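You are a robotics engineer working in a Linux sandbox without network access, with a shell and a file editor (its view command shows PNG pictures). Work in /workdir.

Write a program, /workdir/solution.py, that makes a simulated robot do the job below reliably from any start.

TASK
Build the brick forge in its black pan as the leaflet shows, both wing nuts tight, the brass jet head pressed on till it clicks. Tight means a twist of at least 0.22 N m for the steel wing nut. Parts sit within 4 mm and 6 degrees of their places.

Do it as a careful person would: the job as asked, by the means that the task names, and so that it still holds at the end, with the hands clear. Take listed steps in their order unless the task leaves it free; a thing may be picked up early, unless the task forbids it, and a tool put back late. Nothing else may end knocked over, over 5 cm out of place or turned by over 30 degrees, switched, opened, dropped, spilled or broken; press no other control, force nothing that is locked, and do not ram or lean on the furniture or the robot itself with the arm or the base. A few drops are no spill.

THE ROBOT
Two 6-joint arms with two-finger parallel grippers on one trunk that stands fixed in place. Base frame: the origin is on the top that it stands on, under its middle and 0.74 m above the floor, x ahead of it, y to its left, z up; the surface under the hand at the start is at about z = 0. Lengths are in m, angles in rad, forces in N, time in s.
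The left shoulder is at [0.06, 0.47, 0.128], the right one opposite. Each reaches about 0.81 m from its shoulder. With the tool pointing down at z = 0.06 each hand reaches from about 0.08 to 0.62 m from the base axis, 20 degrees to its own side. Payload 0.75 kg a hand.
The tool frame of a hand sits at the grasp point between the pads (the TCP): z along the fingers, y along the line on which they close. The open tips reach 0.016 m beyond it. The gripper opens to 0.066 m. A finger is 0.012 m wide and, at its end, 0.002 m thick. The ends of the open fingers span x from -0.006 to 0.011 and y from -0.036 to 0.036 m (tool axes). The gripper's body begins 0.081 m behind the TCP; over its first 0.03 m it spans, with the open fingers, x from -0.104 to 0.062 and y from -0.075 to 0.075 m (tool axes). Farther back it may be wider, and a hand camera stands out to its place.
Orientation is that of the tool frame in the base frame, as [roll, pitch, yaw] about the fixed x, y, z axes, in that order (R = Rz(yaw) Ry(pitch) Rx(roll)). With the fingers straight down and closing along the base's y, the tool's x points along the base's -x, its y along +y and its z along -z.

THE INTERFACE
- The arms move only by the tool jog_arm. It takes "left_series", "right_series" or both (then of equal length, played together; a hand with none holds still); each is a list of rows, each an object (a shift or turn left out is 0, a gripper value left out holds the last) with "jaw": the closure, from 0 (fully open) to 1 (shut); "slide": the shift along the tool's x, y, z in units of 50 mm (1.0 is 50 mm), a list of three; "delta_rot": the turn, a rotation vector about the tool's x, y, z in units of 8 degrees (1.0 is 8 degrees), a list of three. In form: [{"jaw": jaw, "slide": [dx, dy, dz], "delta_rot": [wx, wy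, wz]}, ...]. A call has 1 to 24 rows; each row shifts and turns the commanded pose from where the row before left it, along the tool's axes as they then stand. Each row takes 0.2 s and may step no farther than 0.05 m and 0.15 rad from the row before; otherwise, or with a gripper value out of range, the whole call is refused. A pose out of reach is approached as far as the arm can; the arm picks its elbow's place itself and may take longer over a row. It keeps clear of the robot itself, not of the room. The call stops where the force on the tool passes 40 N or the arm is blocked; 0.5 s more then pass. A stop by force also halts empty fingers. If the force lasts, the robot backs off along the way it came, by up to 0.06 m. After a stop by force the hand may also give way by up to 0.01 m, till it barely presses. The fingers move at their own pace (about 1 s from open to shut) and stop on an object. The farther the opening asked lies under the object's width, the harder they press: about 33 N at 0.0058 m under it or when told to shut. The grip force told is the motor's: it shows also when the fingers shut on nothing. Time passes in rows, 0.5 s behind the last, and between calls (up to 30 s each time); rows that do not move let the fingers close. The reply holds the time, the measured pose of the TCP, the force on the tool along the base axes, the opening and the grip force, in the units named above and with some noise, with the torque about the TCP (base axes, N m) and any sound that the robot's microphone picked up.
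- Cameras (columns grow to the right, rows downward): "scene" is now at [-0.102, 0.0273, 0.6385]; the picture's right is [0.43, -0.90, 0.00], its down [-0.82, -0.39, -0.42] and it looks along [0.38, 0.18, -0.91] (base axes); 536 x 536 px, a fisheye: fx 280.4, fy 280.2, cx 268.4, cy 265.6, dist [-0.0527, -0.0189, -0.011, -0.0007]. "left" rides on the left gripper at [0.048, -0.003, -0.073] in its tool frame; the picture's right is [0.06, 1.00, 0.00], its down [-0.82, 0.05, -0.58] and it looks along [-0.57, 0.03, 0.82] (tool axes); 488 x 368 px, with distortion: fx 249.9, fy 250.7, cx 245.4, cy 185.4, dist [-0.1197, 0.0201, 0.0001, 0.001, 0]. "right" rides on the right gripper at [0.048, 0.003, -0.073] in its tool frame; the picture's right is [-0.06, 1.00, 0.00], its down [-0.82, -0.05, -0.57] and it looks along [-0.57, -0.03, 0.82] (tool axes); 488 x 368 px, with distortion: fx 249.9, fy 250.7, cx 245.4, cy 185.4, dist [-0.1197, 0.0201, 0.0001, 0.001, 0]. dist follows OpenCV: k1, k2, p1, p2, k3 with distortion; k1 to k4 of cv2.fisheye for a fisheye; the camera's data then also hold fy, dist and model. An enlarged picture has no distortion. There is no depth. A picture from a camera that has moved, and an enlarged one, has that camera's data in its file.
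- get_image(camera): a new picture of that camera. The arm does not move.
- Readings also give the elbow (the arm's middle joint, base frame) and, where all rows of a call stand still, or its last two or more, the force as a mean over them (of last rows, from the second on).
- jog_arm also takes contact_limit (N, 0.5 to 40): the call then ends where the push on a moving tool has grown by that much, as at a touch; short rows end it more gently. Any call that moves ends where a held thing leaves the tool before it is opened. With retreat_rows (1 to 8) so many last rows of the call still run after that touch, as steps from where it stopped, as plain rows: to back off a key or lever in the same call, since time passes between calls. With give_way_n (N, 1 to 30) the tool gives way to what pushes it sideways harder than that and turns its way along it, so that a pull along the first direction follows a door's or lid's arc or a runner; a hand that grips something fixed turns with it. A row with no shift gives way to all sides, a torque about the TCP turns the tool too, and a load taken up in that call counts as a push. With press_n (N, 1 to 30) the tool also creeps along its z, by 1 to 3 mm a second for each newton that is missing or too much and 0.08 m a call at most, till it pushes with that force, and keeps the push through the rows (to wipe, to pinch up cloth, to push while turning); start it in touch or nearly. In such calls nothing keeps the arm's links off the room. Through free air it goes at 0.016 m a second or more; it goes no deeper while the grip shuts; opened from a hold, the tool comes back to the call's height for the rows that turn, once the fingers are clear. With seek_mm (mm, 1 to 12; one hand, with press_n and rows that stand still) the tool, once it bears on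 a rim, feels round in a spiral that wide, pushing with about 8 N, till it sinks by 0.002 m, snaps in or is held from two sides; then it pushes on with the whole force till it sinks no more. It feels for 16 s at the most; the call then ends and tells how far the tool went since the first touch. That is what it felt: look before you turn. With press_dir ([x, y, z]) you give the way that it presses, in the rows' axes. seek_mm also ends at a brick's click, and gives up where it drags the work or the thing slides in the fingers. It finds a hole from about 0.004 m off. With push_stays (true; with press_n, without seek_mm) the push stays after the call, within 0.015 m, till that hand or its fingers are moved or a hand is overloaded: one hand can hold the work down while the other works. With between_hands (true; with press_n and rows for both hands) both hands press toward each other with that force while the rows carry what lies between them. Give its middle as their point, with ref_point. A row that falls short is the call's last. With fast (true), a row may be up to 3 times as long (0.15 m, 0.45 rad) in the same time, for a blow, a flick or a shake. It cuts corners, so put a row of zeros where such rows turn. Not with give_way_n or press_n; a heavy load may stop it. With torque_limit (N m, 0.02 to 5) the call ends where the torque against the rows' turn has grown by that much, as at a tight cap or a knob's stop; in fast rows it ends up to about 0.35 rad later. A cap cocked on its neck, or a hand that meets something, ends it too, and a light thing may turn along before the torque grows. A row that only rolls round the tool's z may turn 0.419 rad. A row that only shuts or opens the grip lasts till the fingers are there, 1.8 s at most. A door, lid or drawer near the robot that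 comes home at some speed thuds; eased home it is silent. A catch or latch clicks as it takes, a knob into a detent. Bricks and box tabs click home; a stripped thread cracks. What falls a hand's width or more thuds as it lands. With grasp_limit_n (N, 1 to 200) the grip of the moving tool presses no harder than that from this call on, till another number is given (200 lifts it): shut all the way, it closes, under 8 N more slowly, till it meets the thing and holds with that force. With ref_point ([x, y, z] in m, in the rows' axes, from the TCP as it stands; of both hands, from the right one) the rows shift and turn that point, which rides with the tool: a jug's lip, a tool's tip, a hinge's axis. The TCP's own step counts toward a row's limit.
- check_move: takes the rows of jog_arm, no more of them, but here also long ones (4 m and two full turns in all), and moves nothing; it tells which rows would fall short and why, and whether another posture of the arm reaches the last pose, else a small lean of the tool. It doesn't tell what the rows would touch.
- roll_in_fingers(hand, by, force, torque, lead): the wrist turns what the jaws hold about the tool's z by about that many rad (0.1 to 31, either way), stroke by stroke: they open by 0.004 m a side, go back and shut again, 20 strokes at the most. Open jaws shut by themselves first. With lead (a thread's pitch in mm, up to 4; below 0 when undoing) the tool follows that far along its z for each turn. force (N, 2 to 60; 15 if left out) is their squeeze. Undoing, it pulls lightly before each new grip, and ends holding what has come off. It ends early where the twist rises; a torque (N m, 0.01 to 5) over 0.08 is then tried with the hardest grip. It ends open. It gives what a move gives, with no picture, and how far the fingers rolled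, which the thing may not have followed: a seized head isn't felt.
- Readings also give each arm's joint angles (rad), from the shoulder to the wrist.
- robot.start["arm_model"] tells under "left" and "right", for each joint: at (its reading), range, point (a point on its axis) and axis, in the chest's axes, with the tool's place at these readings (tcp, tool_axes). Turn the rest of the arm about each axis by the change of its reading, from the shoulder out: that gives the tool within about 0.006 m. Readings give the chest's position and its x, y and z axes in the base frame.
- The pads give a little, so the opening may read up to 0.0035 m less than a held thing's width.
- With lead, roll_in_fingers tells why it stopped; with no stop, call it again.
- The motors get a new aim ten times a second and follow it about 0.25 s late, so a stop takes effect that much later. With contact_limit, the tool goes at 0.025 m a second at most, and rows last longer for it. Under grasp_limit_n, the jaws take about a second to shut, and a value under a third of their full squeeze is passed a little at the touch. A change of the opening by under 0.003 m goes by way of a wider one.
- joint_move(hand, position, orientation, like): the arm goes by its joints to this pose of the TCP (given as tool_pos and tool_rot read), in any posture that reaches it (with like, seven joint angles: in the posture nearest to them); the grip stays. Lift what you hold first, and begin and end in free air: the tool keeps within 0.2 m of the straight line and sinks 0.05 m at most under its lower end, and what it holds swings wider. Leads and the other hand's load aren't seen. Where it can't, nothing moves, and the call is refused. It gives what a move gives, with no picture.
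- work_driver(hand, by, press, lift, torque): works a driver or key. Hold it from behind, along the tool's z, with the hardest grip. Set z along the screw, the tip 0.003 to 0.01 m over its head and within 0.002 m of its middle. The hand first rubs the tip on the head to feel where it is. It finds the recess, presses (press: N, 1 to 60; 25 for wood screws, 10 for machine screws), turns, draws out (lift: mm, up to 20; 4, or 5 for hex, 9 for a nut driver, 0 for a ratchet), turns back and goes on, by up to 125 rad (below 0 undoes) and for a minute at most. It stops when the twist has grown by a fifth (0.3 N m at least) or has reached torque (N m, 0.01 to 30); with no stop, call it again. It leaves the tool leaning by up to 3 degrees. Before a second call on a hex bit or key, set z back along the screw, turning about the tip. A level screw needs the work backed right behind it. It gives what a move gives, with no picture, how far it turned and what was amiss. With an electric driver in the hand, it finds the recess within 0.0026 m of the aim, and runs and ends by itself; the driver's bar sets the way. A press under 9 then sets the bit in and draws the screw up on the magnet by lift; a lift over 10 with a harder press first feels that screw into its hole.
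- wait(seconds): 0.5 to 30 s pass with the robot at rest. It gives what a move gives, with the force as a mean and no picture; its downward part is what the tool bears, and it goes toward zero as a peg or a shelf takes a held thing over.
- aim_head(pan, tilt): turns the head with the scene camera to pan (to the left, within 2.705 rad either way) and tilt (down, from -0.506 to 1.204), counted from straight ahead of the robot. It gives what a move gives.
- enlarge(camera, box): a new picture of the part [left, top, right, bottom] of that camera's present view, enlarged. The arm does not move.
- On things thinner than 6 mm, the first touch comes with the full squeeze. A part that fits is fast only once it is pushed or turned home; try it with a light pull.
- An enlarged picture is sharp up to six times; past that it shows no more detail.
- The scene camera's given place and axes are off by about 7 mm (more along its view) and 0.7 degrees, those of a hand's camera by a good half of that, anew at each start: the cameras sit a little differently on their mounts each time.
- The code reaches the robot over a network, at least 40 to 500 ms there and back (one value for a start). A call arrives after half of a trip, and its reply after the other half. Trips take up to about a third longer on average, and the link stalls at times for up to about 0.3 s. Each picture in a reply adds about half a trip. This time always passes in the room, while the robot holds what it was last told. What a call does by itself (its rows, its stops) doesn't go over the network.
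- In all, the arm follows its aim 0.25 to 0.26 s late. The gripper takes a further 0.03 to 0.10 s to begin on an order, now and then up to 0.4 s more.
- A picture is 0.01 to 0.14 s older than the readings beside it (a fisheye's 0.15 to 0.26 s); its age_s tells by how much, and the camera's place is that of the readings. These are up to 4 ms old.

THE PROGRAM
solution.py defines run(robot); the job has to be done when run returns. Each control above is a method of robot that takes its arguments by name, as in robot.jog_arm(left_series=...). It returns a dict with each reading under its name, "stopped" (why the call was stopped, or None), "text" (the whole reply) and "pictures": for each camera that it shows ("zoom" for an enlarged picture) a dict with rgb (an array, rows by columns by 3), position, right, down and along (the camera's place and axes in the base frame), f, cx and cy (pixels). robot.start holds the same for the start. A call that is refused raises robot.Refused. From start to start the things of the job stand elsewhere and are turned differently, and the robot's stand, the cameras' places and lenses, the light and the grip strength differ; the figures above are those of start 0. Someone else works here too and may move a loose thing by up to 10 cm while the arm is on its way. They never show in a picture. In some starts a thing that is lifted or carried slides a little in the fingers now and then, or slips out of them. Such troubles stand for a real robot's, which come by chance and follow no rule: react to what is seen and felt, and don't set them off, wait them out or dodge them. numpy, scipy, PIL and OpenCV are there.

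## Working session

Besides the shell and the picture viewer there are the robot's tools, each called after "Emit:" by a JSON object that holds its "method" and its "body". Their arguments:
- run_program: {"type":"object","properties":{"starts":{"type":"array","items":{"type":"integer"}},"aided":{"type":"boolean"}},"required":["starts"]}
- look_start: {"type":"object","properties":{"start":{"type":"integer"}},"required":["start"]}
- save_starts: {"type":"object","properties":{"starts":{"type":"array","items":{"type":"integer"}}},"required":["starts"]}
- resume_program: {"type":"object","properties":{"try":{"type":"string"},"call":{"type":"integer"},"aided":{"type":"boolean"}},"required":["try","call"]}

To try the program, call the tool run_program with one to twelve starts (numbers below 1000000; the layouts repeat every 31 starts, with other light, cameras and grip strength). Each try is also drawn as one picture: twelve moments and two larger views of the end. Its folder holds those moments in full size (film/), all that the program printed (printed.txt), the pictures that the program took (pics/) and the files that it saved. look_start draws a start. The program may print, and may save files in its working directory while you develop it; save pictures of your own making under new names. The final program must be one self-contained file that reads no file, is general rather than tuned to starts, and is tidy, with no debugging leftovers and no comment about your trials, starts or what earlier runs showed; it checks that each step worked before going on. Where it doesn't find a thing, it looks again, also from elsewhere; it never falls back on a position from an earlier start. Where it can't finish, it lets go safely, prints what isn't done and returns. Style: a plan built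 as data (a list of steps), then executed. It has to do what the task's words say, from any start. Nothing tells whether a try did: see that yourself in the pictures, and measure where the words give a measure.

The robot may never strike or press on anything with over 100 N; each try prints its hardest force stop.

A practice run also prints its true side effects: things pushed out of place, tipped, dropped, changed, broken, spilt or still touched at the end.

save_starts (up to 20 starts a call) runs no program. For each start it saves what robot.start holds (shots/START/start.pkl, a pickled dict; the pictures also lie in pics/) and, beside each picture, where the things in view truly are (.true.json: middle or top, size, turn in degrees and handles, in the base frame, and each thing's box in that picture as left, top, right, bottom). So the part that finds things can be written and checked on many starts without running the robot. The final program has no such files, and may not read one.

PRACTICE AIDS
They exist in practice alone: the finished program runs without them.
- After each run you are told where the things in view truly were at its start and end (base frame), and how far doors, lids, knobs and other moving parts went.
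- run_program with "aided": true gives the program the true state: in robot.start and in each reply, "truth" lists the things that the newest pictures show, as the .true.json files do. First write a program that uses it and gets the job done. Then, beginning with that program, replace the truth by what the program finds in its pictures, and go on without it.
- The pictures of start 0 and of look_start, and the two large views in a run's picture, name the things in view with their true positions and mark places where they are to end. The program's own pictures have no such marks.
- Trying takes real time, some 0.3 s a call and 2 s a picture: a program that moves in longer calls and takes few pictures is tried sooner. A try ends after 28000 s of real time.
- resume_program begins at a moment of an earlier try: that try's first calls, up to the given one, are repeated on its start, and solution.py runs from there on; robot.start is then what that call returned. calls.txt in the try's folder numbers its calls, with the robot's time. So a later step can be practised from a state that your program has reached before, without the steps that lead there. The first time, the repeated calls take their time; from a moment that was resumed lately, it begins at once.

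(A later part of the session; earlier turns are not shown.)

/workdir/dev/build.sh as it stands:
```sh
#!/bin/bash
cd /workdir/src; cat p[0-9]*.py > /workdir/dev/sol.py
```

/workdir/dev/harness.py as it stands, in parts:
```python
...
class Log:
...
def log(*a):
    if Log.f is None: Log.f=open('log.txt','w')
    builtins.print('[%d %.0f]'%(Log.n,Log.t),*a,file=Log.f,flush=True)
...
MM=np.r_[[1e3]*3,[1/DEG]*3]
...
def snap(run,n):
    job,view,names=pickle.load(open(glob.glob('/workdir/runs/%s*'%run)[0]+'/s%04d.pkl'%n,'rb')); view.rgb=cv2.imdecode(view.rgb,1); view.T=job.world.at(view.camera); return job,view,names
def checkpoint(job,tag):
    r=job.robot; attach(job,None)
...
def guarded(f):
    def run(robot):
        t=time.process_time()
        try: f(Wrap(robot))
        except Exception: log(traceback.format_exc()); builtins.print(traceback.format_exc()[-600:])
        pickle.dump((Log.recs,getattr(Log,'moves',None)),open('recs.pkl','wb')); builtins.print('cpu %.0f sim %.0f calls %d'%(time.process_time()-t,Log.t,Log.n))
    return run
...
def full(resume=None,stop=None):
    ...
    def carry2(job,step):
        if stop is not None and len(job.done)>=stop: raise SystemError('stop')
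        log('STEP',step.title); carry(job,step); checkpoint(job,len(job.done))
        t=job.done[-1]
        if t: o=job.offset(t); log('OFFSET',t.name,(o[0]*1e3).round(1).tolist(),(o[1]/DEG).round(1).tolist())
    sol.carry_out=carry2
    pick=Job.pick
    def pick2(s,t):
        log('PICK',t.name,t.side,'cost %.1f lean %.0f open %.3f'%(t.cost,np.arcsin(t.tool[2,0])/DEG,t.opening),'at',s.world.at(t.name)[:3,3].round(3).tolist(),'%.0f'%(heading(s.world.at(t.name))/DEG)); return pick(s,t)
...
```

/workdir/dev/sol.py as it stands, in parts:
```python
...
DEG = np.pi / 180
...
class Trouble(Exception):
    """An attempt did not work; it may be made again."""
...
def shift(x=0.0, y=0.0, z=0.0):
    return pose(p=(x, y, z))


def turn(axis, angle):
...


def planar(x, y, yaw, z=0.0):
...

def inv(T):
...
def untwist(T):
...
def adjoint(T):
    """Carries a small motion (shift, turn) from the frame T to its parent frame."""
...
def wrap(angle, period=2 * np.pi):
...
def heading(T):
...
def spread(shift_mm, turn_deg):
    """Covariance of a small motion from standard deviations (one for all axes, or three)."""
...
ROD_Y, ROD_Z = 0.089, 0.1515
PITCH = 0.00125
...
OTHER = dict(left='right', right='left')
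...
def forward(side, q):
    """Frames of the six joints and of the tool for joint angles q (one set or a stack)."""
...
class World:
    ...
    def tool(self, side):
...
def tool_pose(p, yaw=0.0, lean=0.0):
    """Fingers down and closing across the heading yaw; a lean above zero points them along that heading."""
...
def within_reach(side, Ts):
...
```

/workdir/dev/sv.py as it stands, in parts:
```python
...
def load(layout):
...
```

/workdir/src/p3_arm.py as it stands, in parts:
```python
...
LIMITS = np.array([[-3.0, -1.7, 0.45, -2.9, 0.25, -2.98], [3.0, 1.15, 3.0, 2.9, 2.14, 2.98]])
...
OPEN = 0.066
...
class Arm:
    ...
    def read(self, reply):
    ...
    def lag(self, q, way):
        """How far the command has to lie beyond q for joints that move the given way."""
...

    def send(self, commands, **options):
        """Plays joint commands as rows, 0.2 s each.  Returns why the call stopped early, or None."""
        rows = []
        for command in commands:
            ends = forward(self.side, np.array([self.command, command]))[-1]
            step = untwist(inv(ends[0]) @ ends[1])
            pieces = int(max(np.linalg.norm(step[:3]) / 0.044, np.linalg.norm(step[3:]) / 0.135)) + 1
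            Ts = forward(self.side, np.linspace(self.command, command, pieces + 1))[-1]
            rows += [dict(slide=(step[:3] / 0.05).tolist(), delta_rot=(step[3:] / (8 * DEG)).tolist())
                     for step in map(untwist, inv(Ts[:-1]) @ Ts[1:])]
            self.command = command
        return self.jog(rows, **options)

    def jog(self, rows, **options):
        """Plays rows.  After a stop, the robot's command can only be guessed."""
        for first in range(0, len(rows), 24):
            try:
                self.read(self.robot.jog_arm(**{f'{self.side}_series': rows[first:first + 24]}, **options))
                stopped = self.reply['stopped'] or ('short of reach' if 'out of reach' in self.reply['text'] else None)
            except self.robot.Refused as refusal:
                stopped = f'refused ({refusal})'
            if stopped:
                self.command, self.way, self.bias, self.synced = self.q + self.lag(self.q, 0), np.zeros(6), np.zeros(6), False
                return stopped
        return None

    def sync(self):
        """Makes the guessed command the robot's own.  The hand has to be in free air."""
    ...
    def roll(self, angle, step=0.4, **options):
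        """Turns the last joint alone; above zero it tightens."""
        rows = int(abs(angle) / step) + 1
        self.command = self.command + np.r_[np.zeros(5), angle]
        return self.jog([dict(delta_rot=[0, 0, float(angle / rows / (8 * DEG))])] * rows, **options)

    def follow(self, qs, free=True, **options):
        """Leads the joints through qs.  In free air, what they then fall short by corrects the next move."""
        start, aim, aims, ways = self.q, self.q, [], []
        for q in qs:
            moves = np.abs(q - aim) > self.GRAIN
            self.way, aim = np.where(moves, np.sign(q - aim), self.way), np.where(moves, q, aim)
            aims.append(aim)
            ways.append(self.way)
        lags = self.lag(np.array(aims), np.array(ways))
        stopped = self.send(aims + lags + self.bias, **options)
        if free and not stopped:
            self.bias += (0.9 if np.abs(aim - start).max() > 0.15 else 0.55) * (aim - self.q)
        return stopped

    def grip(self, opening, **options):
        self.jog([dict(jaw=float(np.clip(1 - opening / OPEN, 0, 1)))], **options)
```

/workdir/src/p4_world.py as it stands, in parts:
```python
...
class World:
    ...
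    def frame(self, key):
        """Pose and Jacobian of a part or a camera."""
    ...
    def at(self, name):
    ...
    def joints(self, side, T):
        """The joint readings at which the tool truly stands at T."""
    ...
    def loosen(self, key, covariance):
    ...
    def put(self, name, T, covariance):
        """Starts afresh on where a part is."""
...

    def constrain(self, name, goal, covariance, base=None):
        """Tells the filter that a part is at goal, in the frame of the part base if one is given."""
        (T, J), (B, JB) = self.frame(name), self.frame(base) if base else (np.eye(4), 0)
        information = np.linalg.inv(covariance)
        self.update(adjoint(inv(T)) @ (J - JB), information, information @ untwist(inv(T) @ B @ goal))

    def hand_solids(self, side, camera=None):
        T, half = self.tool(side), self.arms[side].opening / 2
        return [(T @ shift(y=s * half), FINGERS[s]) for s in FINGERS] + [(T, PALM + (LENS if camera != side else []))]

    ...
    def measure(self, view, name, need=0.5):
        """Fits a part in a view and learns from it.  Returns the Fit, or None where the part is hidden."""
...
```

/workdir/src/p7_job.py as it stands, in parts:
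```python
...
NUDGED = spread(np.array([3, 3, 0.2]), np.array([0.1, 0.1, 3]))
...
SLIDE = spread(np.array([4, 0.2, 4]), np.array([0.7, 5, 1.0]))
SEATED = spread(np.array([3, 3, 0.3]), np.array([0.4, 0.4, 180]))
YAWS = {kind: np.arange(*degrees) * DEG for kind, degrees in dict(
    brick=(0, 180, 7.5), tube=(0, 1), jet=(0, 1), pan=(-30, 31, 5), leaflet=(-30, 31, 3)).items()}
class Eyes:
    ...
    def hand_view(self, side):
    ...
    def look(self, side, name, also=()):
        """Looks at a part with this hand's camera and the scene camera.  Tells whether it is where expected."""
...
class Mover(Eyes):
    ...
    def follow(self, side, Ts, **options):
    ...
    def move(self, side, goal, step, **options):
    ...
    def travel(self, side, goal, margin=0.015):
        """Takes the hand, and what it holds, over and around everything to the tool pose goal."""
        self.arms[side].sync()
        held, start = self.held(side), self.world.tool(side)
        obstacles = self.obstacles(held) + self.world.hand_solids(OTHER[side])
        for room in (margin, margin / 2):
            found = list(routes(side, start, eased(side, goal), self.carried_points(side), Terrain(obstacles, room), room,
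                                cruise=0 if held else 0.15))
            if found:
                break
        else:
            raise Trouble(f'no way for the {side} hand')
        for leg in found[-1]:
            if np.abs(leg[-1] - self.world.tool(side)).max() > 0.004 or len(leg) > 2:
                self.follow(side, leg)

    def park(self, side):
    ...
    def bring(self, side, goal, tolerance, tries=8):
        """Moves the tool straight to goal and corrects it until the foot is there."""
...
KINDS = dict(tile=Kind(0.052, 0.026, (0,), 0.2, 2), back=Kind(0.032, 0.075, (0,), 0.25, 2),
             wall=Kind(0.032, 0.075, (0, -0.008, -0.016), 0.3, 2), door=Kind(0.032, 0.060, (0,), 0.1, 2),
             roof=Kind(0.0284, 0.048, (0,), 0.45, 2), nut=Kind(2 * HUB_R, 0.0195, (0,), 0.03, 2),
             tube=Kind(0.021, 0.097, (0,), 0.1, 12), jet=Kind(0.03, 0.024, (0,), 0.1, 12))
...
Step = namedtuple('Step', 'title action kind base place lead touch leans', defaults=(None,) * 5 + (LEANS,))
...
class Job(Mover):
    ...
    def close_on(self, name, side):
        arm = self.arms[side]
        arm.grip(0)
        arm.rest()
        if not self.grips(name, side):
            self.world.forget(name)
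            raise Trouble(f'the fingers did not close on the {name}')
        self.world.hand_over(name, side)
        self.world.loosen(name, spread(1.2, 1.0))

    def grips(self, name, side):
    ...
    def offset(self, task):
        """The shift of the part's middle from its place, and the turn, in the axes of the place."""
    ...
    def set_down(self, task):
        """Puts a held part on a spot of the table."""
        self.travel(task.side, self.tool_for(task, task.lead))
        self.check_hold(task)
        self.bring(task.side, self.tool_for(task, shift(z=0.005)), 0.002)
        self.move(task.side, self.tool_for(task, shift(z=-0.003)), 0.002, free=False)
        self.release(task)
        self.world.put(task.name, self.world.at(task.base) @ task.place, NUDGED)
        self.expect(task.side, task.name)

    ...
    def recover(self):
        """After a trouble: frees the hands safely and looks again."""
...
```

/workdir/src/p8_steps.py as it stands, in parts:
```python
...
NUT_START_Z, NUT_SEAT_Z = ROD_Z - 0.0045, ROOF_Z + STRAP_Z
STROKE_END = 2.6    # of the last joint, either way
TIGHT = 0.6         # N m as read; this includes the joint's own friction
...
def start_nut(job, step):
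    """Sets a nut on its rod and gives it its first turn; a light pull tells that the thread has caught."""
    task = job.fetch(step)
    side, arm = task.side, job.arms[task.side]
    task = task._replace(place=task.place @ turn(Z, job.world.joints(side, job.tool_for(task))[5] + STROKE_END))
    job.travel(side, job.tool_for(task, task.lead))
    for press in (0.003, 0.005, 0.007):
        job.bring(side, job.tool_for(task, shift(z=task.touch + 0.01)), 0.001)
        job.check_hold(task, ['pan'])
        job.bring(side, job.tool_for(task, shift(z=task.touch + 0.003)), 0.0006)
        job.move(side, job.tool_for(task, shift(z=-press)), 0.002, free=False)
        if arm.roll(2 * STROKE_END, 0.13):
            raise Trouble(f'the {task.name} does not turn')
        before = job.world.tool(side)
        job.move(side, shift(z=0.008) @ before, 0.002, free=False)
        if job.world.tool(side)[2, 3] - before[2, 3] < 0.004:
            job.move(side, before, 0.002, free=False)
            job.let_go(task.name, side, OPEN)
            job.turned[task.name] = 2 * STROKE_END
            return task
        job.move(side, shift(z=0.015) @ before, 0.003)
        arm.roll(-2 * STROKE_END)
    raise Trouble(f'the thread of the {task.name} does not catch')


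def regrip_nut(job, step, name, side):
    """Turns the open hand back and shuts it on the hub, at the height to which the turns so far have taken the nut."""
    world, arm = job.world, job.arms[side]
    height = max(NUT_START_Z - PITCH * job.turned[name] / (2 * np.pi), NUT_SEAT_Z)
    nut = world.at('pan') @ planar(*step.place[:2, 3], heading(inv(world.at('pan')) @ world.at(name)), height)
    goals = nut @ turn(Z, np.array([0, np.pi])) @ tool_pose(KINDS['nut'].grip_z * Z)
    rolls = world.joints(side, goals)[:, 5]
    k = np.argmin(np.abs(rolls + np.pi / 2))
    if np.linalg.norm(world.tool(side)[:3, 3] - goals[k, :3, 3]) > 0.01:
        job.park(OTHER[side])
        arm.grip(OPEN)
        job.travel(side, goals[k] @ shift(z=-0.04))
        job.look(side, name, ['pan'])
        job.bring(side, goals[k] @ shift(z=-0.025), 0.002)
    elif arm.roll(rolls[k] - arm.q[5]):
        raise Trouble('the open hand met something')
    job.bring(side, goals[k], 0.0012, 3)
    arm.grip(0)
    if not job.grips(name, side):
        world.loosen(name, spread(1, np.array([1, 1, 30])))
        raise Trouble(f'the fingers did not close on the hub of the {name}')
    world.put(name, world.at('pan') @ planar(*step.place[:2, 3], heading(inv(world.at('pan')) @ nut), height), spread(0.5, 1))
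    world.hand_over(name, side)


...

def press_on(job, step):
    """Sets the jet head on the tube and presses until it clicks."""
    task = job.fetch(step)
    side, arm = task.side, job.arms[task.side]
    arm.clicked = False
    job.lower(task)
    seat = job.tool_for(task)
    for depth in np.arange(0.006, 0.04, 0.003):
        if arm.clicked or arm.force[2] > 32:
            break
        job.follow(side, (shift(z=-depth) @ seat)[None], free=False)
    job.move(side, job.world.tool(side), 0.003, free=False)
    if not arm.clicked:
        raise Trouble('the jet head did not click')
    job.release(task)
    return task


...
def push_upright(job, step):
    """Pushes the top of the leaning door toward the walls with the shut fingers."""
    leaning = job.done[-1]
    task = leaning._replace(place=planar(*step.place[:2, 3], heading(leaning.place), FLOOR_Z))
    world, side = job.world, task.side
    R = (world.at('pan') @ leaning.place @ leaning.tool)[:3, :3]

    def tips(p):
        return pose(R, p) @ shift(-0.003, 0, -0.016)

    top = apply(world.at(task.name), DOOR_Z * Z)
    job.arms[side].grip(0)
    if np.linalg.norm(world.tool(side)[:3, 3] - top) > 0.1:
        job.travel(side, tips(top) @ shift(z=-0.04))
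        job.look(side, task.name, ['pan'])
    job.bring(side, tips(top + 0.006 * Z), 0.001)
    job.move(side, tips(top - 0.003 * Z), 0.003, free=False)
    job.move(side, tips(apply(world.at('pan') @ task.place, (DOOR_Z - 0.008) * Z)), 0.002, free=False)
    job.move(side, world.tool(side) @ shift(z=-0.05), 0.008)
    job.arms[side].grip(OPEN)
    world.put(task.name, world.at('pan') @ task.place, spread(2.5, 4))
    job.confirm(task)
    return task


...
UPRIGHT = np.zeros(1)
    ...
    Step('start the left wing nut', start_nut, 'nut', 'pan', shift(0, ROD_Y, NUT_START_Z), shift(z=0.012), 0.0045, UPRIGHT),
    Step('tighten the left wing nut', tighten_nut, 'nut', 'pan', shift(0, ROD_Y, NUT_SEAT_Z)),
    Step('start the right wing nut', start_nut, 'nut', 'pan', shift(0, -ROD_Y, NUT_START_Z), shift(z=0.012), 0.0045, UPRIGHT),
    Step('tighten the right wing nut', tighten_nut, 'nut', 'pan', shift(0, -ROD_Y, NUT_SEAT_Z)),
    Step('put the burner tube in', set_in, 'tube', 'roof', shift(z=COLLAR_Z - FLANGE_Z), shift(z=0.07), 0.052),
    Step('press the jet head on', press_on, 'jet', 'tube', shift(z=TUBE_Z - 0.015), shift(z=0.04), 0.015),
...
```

View /tmp/a.png

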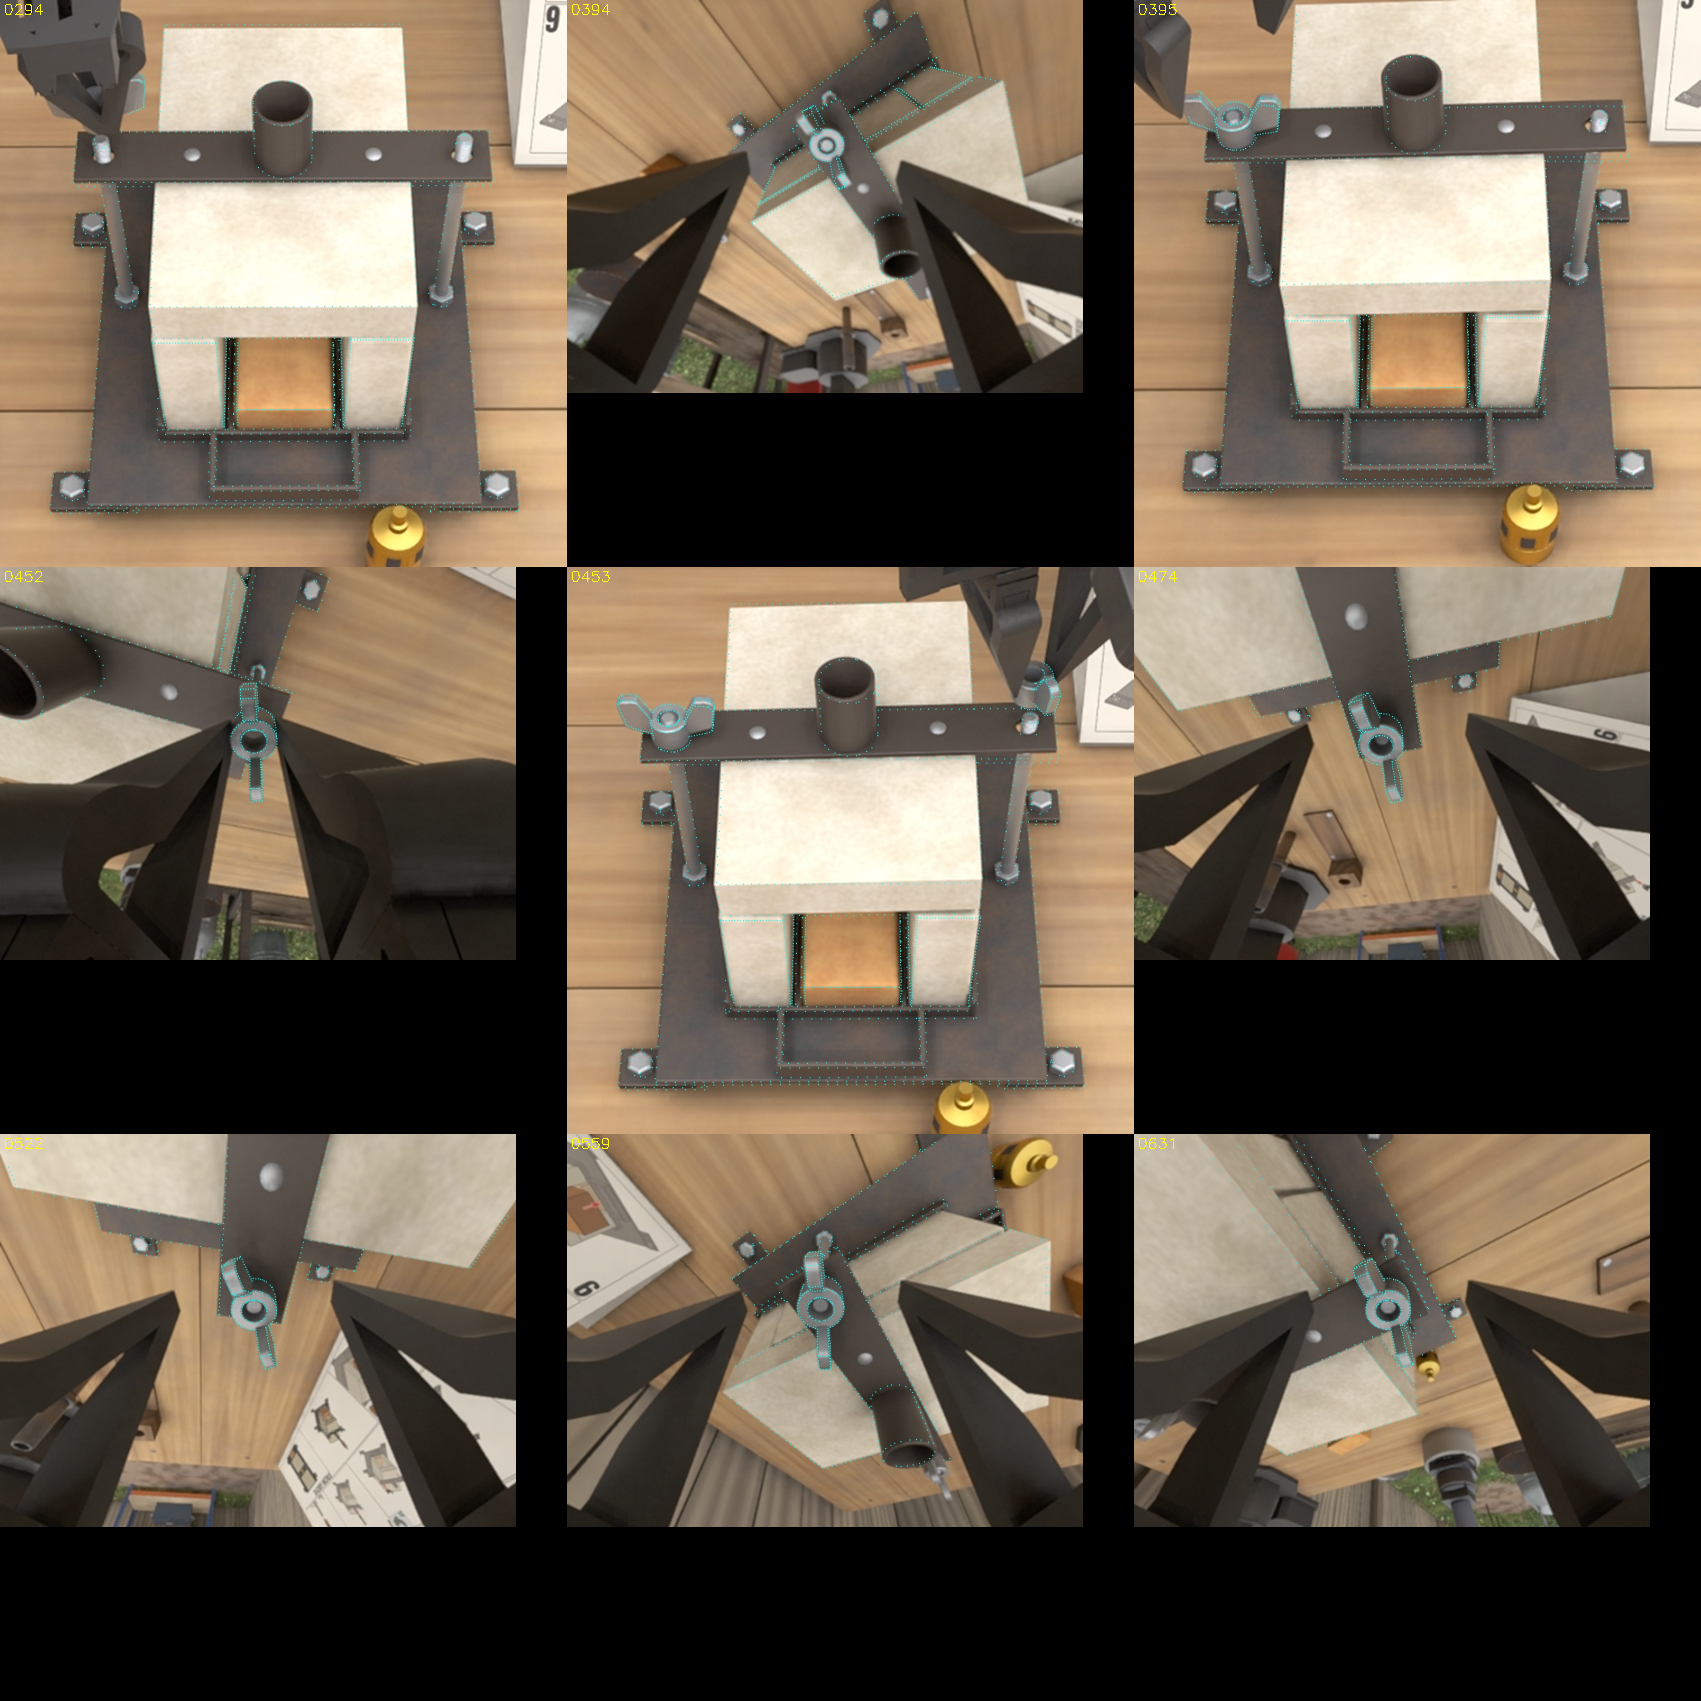

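```bash
cd /workdir && export OMP_NUM_THREADS=1 OPENBLAS_NUM_THREADS=1; python3 - <<'EOF'
import sys; sys.path.insert(0,'/workdir/dev')
from harness import *
recs,moves=pickle.load(open('/workdir/runs/023_start0/recs.pkl','rb'))
for m in moves:
    if 450<=m['n']<=482 or 297<=m['n']<=305:
        f=lambda q:(forward(m['side'],q)[-1][:3,3]*1e3).round(1)
        print(m['n'],'q0',f(m['q0']),'aim',f(m['aim']),'q',f(m['q']),'cmd',f(m['cmd']),'way',m['way'],'bias',(m['bias']/DEG).round(2))
for n,name,k,r in recs:
    if 454<=n<=474: print(n,r.get('right_tool_pos'),r.get('right_opening'))
for tag in (7,9):
    job,n=pickle.load(open('/workdir/runs/023_start0/state_%d.pkl'%tag,'rb')); w=job.world; t=job.done[-1]
    print(untwist(inv(w.at('pan'))@w.tool(t.side)@DOWN)*MM, untwist(inv(w.at('pan'))@w.at(t.name))*MM, (w.tool(t.side)[:3,3]-forward(t.side,job.arms[t.side].q)[-1][:3,3])*1e3)
EOF
```

```text
297 q0 [388.   93.6 170.9] aim [387.1  93.7 172.3] q [386.7  93.6 172.7] cmd [384.3  93.5 174.2] way [-1.  1. -1.  1.  1. -1.] bias [-0.12 -0.13  1.24  0.04 -0.31  0.05]
298 q0 [386.7  93.6 172.7] aim [387.   93.8 161.8] q [387.1  93.5 166.9] cmd [382.9  94.8 173.6] way [-1. -1.  1.  1. -1.  1.] bias [-0.12 -0.13  1.24  0.04 -0.31  0.05]
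301 q0 [387.   93.2 166. ] aim [387.   93.2 174. ] q [387.   93.  166.1] cmd [384.5  93.  175.6] way [-1.  1. -1.  1.  1.  1.] bias [-0.12 -0.13  1.24  0.04 -0.31  0.05]
302 q0 [387.   93.  166.1] aim [387.   93.2 166. ] q [387.1  93.1 166. ] cmd [384.9  95.9 177.7] way [ 1. -1.  1. -1. -1. -1.] bias [-0.12 -0.13  1.24  0.04 -0.31  0.05]
305 q0 [387.2  95.  168. ] aim [386.7  92.4 167.8] q [386.2  93.  170.1] cmd [384.1  92.3 169.3] way [-1.  1. -1.  1.  1. -1.] bias [-0.07  0.06  1.16 -0.07 -0.33  0.02]
450 q0 [ 70.3 -65.9  37.2] aim [385.4 -84.8 191.3] q [384.6 -81.3 195.7] cmd [382.6 -80.9 197.3] way [-1.  1. -1.  1.  1. -1.] bias [ 0.08 -0.13  1.16  0.71 -0.47 -0.02]
451 q0 [384.6 -81.3 195.7] aim [387.  -85.7 183.3] q [386.5 -84.9 185.8] cmd [384.9 -85.6 182.3] way [-1.  1.  1. -1. -1.  1.] bias [ 0.   -0.2   1.55  0.76 -0.78 -0.14]
454 q0 [386.5 -84.9 185.8] aim [382.6 -85.8 178.1] q [382.8 -86.1 178.9] cmd [379.6 -86.9 175.8] way [-1.  1.  1.  1.  1. -1.] bias [ 0.03 -0.19  1.62  0.77 -0.86 -0.12]
455 q0 [382.8 -86.1 178.9] aim [382.7 -85.7 167.6] q [383.6 -86.1 170.2] cmd [377.6 -85.1 177.9] way [ 1. -1.  1.  1. -1. -1.] bias [ 0.03 -0.19  1.62  0.77 -0.86 -0.12]
458 q0 [385.3 -85.7 169.5] aim [385.3 -85.8 177.5] q [385.4 -85.7 169.6] cmd [381.3 -83.6 178. ] way [ 1.  1. -1.  1.  1. -1.] bias [ 0.03 -0.19  1.62  0.77 -0.86 -0.12]
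459 q0 [385.4 -85.7 169.6] aim [385.3 -85.7 169.5] q [385.5 -85.7 169.5] cmd [380.1 -85.1 180. ] way [ 1. -1.  1.  1. -1. -1.] bias [ 0.03 -0.19  1.62  0.77 -0.86 -0.12]
462 q0 [383.8 -85.2 171.2] aim [385.2 -84.2 172.3] q [385.4 -84.5 174.1] cmd [381.4 -82.5 185.4] way [ 1. -1. -1. -1. -1. -1.] bias [ 0.01 -0.17  1.76  0.86 -0.99 -0.3 ]
468 q0 [383.8 -82.5 179.1] aim [386.  -84.1 171.5] q [384.4 -84.5 172.1] cmd [384.1 -83.6 170.6] way [-1.  1. -1. -1.  1. -1.] bias [-0.06 -0.    1.54  0.91 -0.98 -0.31]
469 q0 [384.4 -84.5 172.1] aim [386.  -84.1 171.5] q [386.7 -84.  170.9] cmd [385.9 -82.7 170.4] way [-1.  1. -1. -1. -1. -1.] bias [-0.02 -0.14  1.7   0.86 -1.06 -0.27]
476 q0 [389.2 -83.1 171. ] aim [385.4 -84.7 169.6] q [385.4 -84.1 169.5] cmd [380.6 -84.  178.8] way [ 1. -1.  1. -1. -1. -1.] bias [-0.02 -0.21  1.81  0.84 -1.07 -0.46]
482 q0 [383.8 -84.5 169.3] aim [385.7 -84.4 168.8] q [385.5 -84.8 168.4] cmd [383.  -85.7 178.1] way [-1. -1.  1. -1. -1. -1.] bias [-0.   -0.21  1.76  0.8  -1.09 -0.6 ]
454 [0.3828, -0.0862, 0.1789] 0.018
455 [0.3836, -0.0861, 0.1702] 0.018
456 [0.3872, -0.0846, 0.1698] 0.018
457 [0.3853, -0.0858, 0.1696] 0.0174
458 [0.3854, -0.0858, 0.1696] 0.0174
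459 [0.3854, -0.0858, 0.1696] 0.0174
460 [0.3844, -0.0859, 0.1707] 0.0657
461 [0.3837, -0.0853, 0.1712] 0.0657
462 [0.3853, -0.0845, 0.1741] 0.0657
463 [0.3857, -0.0831, 0.1761] 0.0174
464 [0.3833, -0.0848, 0.1785] 0.0038
465 [0.3835, -0.0846, 0.1785] 0.004
466 [0.3846, -0.0831, 0.1802] 0.066
467 [0.3838, -0.0825, 0.1791] 0.066
468 [0.3843, -0.0846, 0.1721] 0.066
469 [0.3867, -0.084, 0.1709] 0.066
470 [0.3857, -0.0819, 0.1707] 0.0174
471 [0.3857, -0.089, 0.17] 0.0174
472 [0.3852, -0.089, 0.1699] 0.0174
473 [0.3884, -0.0849, 0.1712] 0.0662
474 None None
[  0.97  90.8  165.17  -0.75   0.53 159.98] [  2.28  90.38 149.46  -0.19  -0.88 -20.8 ] [ 5.39 -1.85 -1.35]
[  0.05 -90.94 163.64  -0.16   0.36 -97.75] [ -1.13 -88.69 147.15   1.37  -0.84  81.66] [ 7.1  -4.23 -6.54]
```

```bash
cd /workdir && python3 - <<'EOF'
p='src/p3_arm.py'; s=open(p).read()
a=s.index('    def send(self'); b=s.index('    def jog(self')
s=s[:a]+'''    def rows_to(self, commands):
        """The rows, 0.2 s each, that take the command through these joint angles."""
        rows = []
        for command in commands:
            ends = forward(self.side, np.array([self.command, command]))[-1]
            step = untwist(inv(ends[0]) @ ends[1])
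            pieces = int(max(np.linalg.norm(step[:3]) / 0.044, np.linalg.norm(step[3:]) / 0.135)) + 1
            Ts = forward(self.side, np.linspace(self.command, command, pieces + 1))[-1]
            rows += [dict(slide=(step[:3] / 0.05).tolist(), delta_rot=(step[3:] / (8 * DEG)).tolist())
                     for step in map(untwist, inv(Ts[:-1]) @ Ts[1:])]
            self.command = command
        return rows

    def rows_to_hold(self):
        """Rows that take the command back to the middle of the dead band, so that shaking does not move the joints on."""
        surplus, self.way = self.lag(self.q, self.way) - self.lag(self.q, 0), np.zeros(6)
        return self.rows_to([self.command - surplus]) if surplus.any() else []

'''+s[b:]
s=s.replace('''"""Plays rows.  After a stop, the robot's command can only be guessed."""''','''"""Plays rows; returns why they stopped early, or None.  After a stop, the robot's command can only be guessed."""''')
s=s.replace('''        rows = int(abs(angle) / step) + 1
        self.command = self.command + np.r_[np.zeros(5), angle]
        return self.jog([dict(delta_rot=[0, 0, float(angle / rows / (8 * DEG))])] * rows, **options)''','''        rows, count = self.rows_to_hold(), int(abs(angle) / step) + 1
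        self.command = self.command + np.r_[np.zeros(5), angle]
        return self.jog(rows + [dict(delta_rot=[0, 0, float(angle / count / (8 * DEG))])] * count, **options)''')
s=s.replace("stopped = self.send(aims + lags + self.bias, **options)","stopped = self.jog(self.rows_to(aims + lags + self.bias), **options)")
s=s.replace("self.jog([dict(jaw=float(np.clip(1 - opening / OPEN, 0, 1)))], **options)","self.jog(self.rows_to_hold() + [dict(jaw=float(np.clip(1 - opening / OPEN, 0, 1)))], **options)")
open(p,'w').write(s)

p='src/p4_world.py'; s=open(p).read()
a=s.index('    def constrain(self'); b=s.index('    def hand_solids')
s=s[:a]+'''    def seat(self, name, base, place, covariance):
        """Starts afresh on where a part is, from its place on the part base."""
        B, J = self.frame(base)
        F = np.eye(len(self.x))
        F[self.slot[name]] = adjoint(inv(B @ place)) @ J
        self.put(name, B @ place, covariance)
        self.P = F @ self.P @ F.T
        self.loosen(name, covariance)

'''+s[b:]
open(p,'w').write(s)

p='src/p7_job.py'; s=open(p).read()
s=s.replace("SEATED = spread(np.array([3, 3, 0.3]), np.array([0.4, 0.4, 180]))\n","")
s=s.replace('''        self.arms[side].sync()
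        held, start''','''        arm = self.arms[side]
        arm.sync()
        if not within_reach(side, self.world.tool(side)):
            arm.follow([arm.q.clip(LIMITS[0] + 0.08, LIMITS[1] - 0.08)])
        held, start''')
s=s.replace('''        for leg in found[-1]:
            if np.abs(leg[-1] - self.world.tool(side)).max() > 0.004 or len(leg) > 2:
                self.follow(side, leg)''','''        up, across, down = found[-1]
        stride = 1 if room < margin else 2 if held else 3
        for leg in (up, across[::-stride][::-1], down):
            if np.abs(leg[-1] - self.world.tool(side)).max() > 0.004 or len(leg) > 2:
                self.follow(side, leg)''')
s=s.replace("self.world.put(task.name, self.world.at(task.base) @ task.place, NUDGED)","self.world.seat(task.name, task.base, task.place, NUDGED)")
open(p,'w').write(s)

p='src/p8_steps.py'; s=open(p).read()
a=s.index('def regrip_nut'); b=s.index('def press_on')
s=s[:a]+'''def nut_task(job, step):
    """The task by which a nut came onto the step's rod."""
    return next(task for task in job.done if task and np.allclose(task.place[:2, 3], step.place[:2, 3]))


def turn_nut(job, task, angle, doubt=3):
    """Notes that a nut has been screwed down by this angle, give or take doubt (degrees)."""
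    yaw = heading(inv(job.world.at('pan')) @ job.world.at(task.name)) - angle
    job.turned[task.name] += angle
    height = max(NUT_START_Z - PITCH * job.turned[task.name] / (2 * np.pi), NUT_SEAT_Z)
    job.world.seat(task.name, 'pan', planar(*task.place[:2, 3], yaw, height), spread(np.array([0.4, 0.4, 1]), np.array([1, 1, doubt])))


def see_wings(job, task):
    """Looks how far a nut has truly followed the fingers."""
    view, found = job.hand_view(task.side), []
    job.world.loosen('roof', spread(0.5, 0.4))
    job.study(view, ['pan', 'roof'])
    for ahead in np.arange(-90, 90, 22.5) * DEG:
        turn_nut(job, task, ahead, 8)
        fit = job.world.measure(view, task.name, need=np.inf)
        found += [(fit.share, ahead - fit.motion[5])] if fit else []
        turn_nut(job, task, -ahead)
    share, ahead = max(found, default=(0, 0))
    if share < 0.6:
        raise Trouble(f'the {task.name} is not seen on its rod')
    turn_nut(job, task, ahead)
    job.study(view, [task.name])


def regrip_nut(job, task):
    """Brings the open hand to a nut on its rod, turned well back, and shuts it on the hub."""
    world, side, arm = job.world, task.side, job.arms[task.side]

    def grasp():
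        goals = world.at(task.name) @ turn(Z, np.array([0, np.pi])) @ tool_pose(KINDS['nut'].grip_z * Z)
        return goals[np.argmin(np.abs(world.joints(side, goals)[:, 5] + 1.3))]

    turn_nut(job, task, 0)
    if np.linalg.norm((world.tool(side) - grasp())[:3, 3]) > 0.01:
        job.park(OTHER[side])
        arm.grip(OPEN)
        job.travel(side, grasp() @ shift(z=-0.035))
        see_wings(job, task)
        job.bring(side, world.tool(side) @ shift(*(inv(world.tool(side)) @ grasp())[:3, 3]), 0.003)
    if arm.roll(world.joints(side, grasp())[5] - arm.q[5]):
        raise Trouble('the open hand met something')
    job.bring(side, grasp(), 0.001, 4)
    arm.grip(0)
    if not job.grips(task.name, side):
        raise Trouble(f'the fingers did not close on the hub of the {task.name}')


def screw(job, task, enough):
    """Screws a nut down by half turns, until it has made enough turns or is tight.  Tells whether it is tight."""
    arm = job.arms[task.side]
    for stroke in range(20):
        regrip_nut(job, task)
        start, far = arm.q[5], job.turned[task.name] + np.pi < RUN_DOWN + 1
        end = min(start + np.pi, 2.9)
        met = arm.roll(end - start, 0.27 if far else 0.14, torque_limit=0.2 if far else 0.12)
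        for _ in range(60 if met else 0):
            if abs(arm.torque[2]) > TIGHT or arm.q[5] > end - 0.02:
                break
            arm.roll(0.1 if abs(arm.torque[2]) < 0.35 else 0.035, 0.04)
        tight, slipped = abs(arm.torque[2]) > TIGHT, not job.grips(task.name, task.side)
        turn_nut(job, task, arm.q[5] - start)
        if met:
            arm.roll(-0.15)
        arm.grip(OPEN)
        if met or slipped or stroke % 4 == 0:
            see_wings(job, task)
        if tight or job.turned[task.name] > enough:
            return tight
    raise Trouble(f'the {task.name} does not get tight')


def run_down(job, step):
    """Runs a nut down to just over the strap.  Tightened alone, it would lever the roof up."""
    task = nut_task(job, step)
    if screw(job, task, RUN_DOWN - np.pi / 2):
        raise Trouble(f'the {task.name} binds above the strap')
    return task


def tighten(job, step):
    """Screws a nut down until it withstands the twist TIGHT, and looks whether it bears on the strap."""
    task = nut_task(job, step)._replace(place=step.place)
    screw(job, task, np.inf)
    job.move(task.side, shift(z=0.035) @ job.world.tool(task.side), 0.01)
    job.world.loosen(task.name, spread(np.array([0, 0, 3]), 0))
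    if job.look(task.side, task.name, ['pan']) and job.offset(task)[0][2] > 0.0037:
        raise Trouble(f'the {task.name} binds above the strap')
    return task


'''+s[b:]
s=s.replace('''STROKE_END = 2.6 ''','''RUN_DOWN = 33.5     # turn from the start of the thread that leaves a nut just over the strap
STROKE_END = 2.6 ''')
s=s.replace("if arm.roll(2 * STROKE_END, 0.13):","if arm.roll(2 * STROKE_END, 0.23):")
a=s.index("    Step('tighten the left wing nut'"); b=s.index("    Step('put the burner tube in'")
s=s[:a]+'''    Step('run the left wing nut down', run_down, 'nut', 'pan', shift(0, ROD_Y, NUT_SEAT_Z)),
    Step('start the right wing nut', start_nut, 'nut', 'pan', shift(0, -ROD_Y, NUT_START_Z), shift(z=0.012), 0.0045, UPRIGHT),
    Step('run the right wing nut down', run_down, 'nut', 'pan', shift(0, -ROD_Y, NUT_SEAT_Z)),
    Step('tighten the right wing nut', tighten, 'nut', 'pan', shift(0, -ROD_Y, NUT_SEAT_Z)),
    Step('tighten the left wing nut', tighten, 'nut', 'pan', shift(0, ROD_Y, NUT_SEAT_Z)),
    Step('tighten the right wing nut again', tighten, 'nut', 'pan', shift(0, -ROD_Y, NUT_SEAT_Z)),
'''+s[b:]
s=s.replace("world.put(task.name, world.at('pan') @ task.place, spread(2.5, 4))","world.seat(task.name, 'pan', task.place, spread(2.5, 4))")
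open(p,'w').write(s)

p='dev/harness.py'; s=open(p).read()
s=s.replace("""        log('STEP',step.title); carry(job,step); checkpoint(job,len(job.done))""","""        log('STEP',step.title)
        try: carry(job,step)
        except Trouble as e:
            if 'tighten' not in step.title: raise
            sol.print('FAILED',e); job.done.append(None); job.recover()
        checkpoint(job,len(job.done))""")
s=s.replace("(o[1]/DEG).round(1).tolist())","(o[1]/DEG).round(1).tolist(),job.turned)")
s=s.replace("'cpu %.0f sim %.0f calls %d'%(time.process_time()-t,Log.t,Log.n)","'cpu %.0f sim %.0f calls %d wall %s-%s'%(time.process_time()-t,Log.t,Log.n,t0,time.strftime('%H:%M:%S'))").replace("        t=time.process_time()\n","        t=time.process_time(); t0=time.strftime('%H:%M:%S')\n")
open(p,'w').write(s)
EOF
bash dev/build.sh; grep -n "constrain\|\.send(" src/*.py; export OMP_NUM_THREADS=1 OPENBLAS_NUM_THREADS=1; cd dev; python3 - <<'EOF'
from harness import *
# offline check of see_wings on saved pictures
for n in (884,1028,1064,1101,1136,559,315):
    job,view,names=snap('023',n); w=job.world; t=job.done[-1]
    job.hand_view=lambda side:view
    y0=heading(w.at(t.name)); a=job.turned[t.name]; t0=time.time()
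    study=job.study; job.study=lambda v,ns:print('  ',{k:(round(f.share,2),(f.motion*MM).round(1).tolist()) for k,f in study(v,ns).items()})
    see_wings(job,t); print(n,'yaw',wrap(heading(w.at(t.name))-y0)/DEG,'turned',a,job.turned[t.name],time.time()-t0)
EOF
```

```text
   {'pan': (np.float64(0.91), [0.2, -0.3, -0.0, 0.0, 0.0, 0.1]), 'roof': (np.float64(0.75), [-0.3, 0.0, -0.5, 0.1, 0.0, -0.5])}
   {'second nut': (np.float64(0.84), [0.5, -0.2, 0.5, -0.2, 0.8, 0.0])}
884 yaw 30.107165752786095 turned 29.85171419042896 29.326145415904485 1.6726055145263672
   {'pan': (np.float64(0.88), [-0.1, 0.3, 0.1, 0.0, -0.0, 0.1]), 'roof': (np.float64(0.69), [-0.5, -0.1, -0.3, -0.0, -0.3, -0.6])}
   {'second nut': (np.float64(0.74), [0.0, 0.3, 0.4, -0.2, 0.2, -0.1])}
1028 yaw 31.19009970386841 turned 33.35637767221961 32.81103883718932 1.9647102355957031
   {'pan': (np.float64(0.9), [0.3, -0.2, 0.0, 0.0, 0.0, 0.1]), 'roof': (np.float64(0.73), [-0.0, -0.2, -0.4, 0.3, 0.1, -0.4])}
   {'second nut': (np.float64(0.88), [-0.7, 0.3, 1.1, 0.3, -0.5, -0.0])}
1064 yaw 38.55855772993891 turned 34.3258037615808 33.65220957435222 1.9640676975250244
   {'pan': (np.float64(0.86), [0.2, -0.7, 0.2, -0.0, 0.0, -0.0]), 'roof': (np.float64(0.79), [-0.5, -0.2, -0.8, 0.3, 0.4, -0.2])}
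   {'second nut': (np.float64(0.92), [-0.3, -0.3, 1.3, -0.2, -0.9, 0.1])}
1101 yaw 40.13448135518504 turned 35.4189158857958 34.72066349330197 1.8622572422027588
   {'pan': (np.float64(0.74), [0.2, -0.0, 0.3, 0.0, -0.0, -0.0]), 'roof': (np.float64(0.75), [-0.1, 0.1, -1.2, 0.2, 0.3, -0.3])}
   {'second nut': (np.float64(0.89), [-0.4, -0.3, 1.9, 0.0, -1.0, -0.1])}
1136 yaw 39.005045867256236 turned 36.31243127318343 35.62955990509778 1.7553763389587402
   {'pan': (np.float64(0.87), [1.1, -0.4, -0.6, 0.0, -0.1, 0.0]), 'roof': (np.float64(0.76), [-1.1, 0.1, -0.0, -0.3, 0.5, -0.4])}
   {'second nut': (np.float64(0.91), [0.4, 0.2, 0.7, 0.1, 0.9, 0.0])}
559 yaw 1.7228730104415892 turned 21.70721203534857 21.677646981031057 1.6895930767059326
   {'pan': (np.float64(0.82), [0.4, 0.4, -0.2, 0.0, -0.0, -0.1]), 'roof': (np.float64(0.8), [0.8, 0.8, 1.0, -0.1, 0.4, 0.0])}
   {'first nut': (np.float64(0.86), [-0.1, -0.0, -0.3, -0.2, 0.1, -0.0])}
315 yaw 1.9302722519200968 turned 11.463829698095346 11.429653642335596 1.8571131229400635
```

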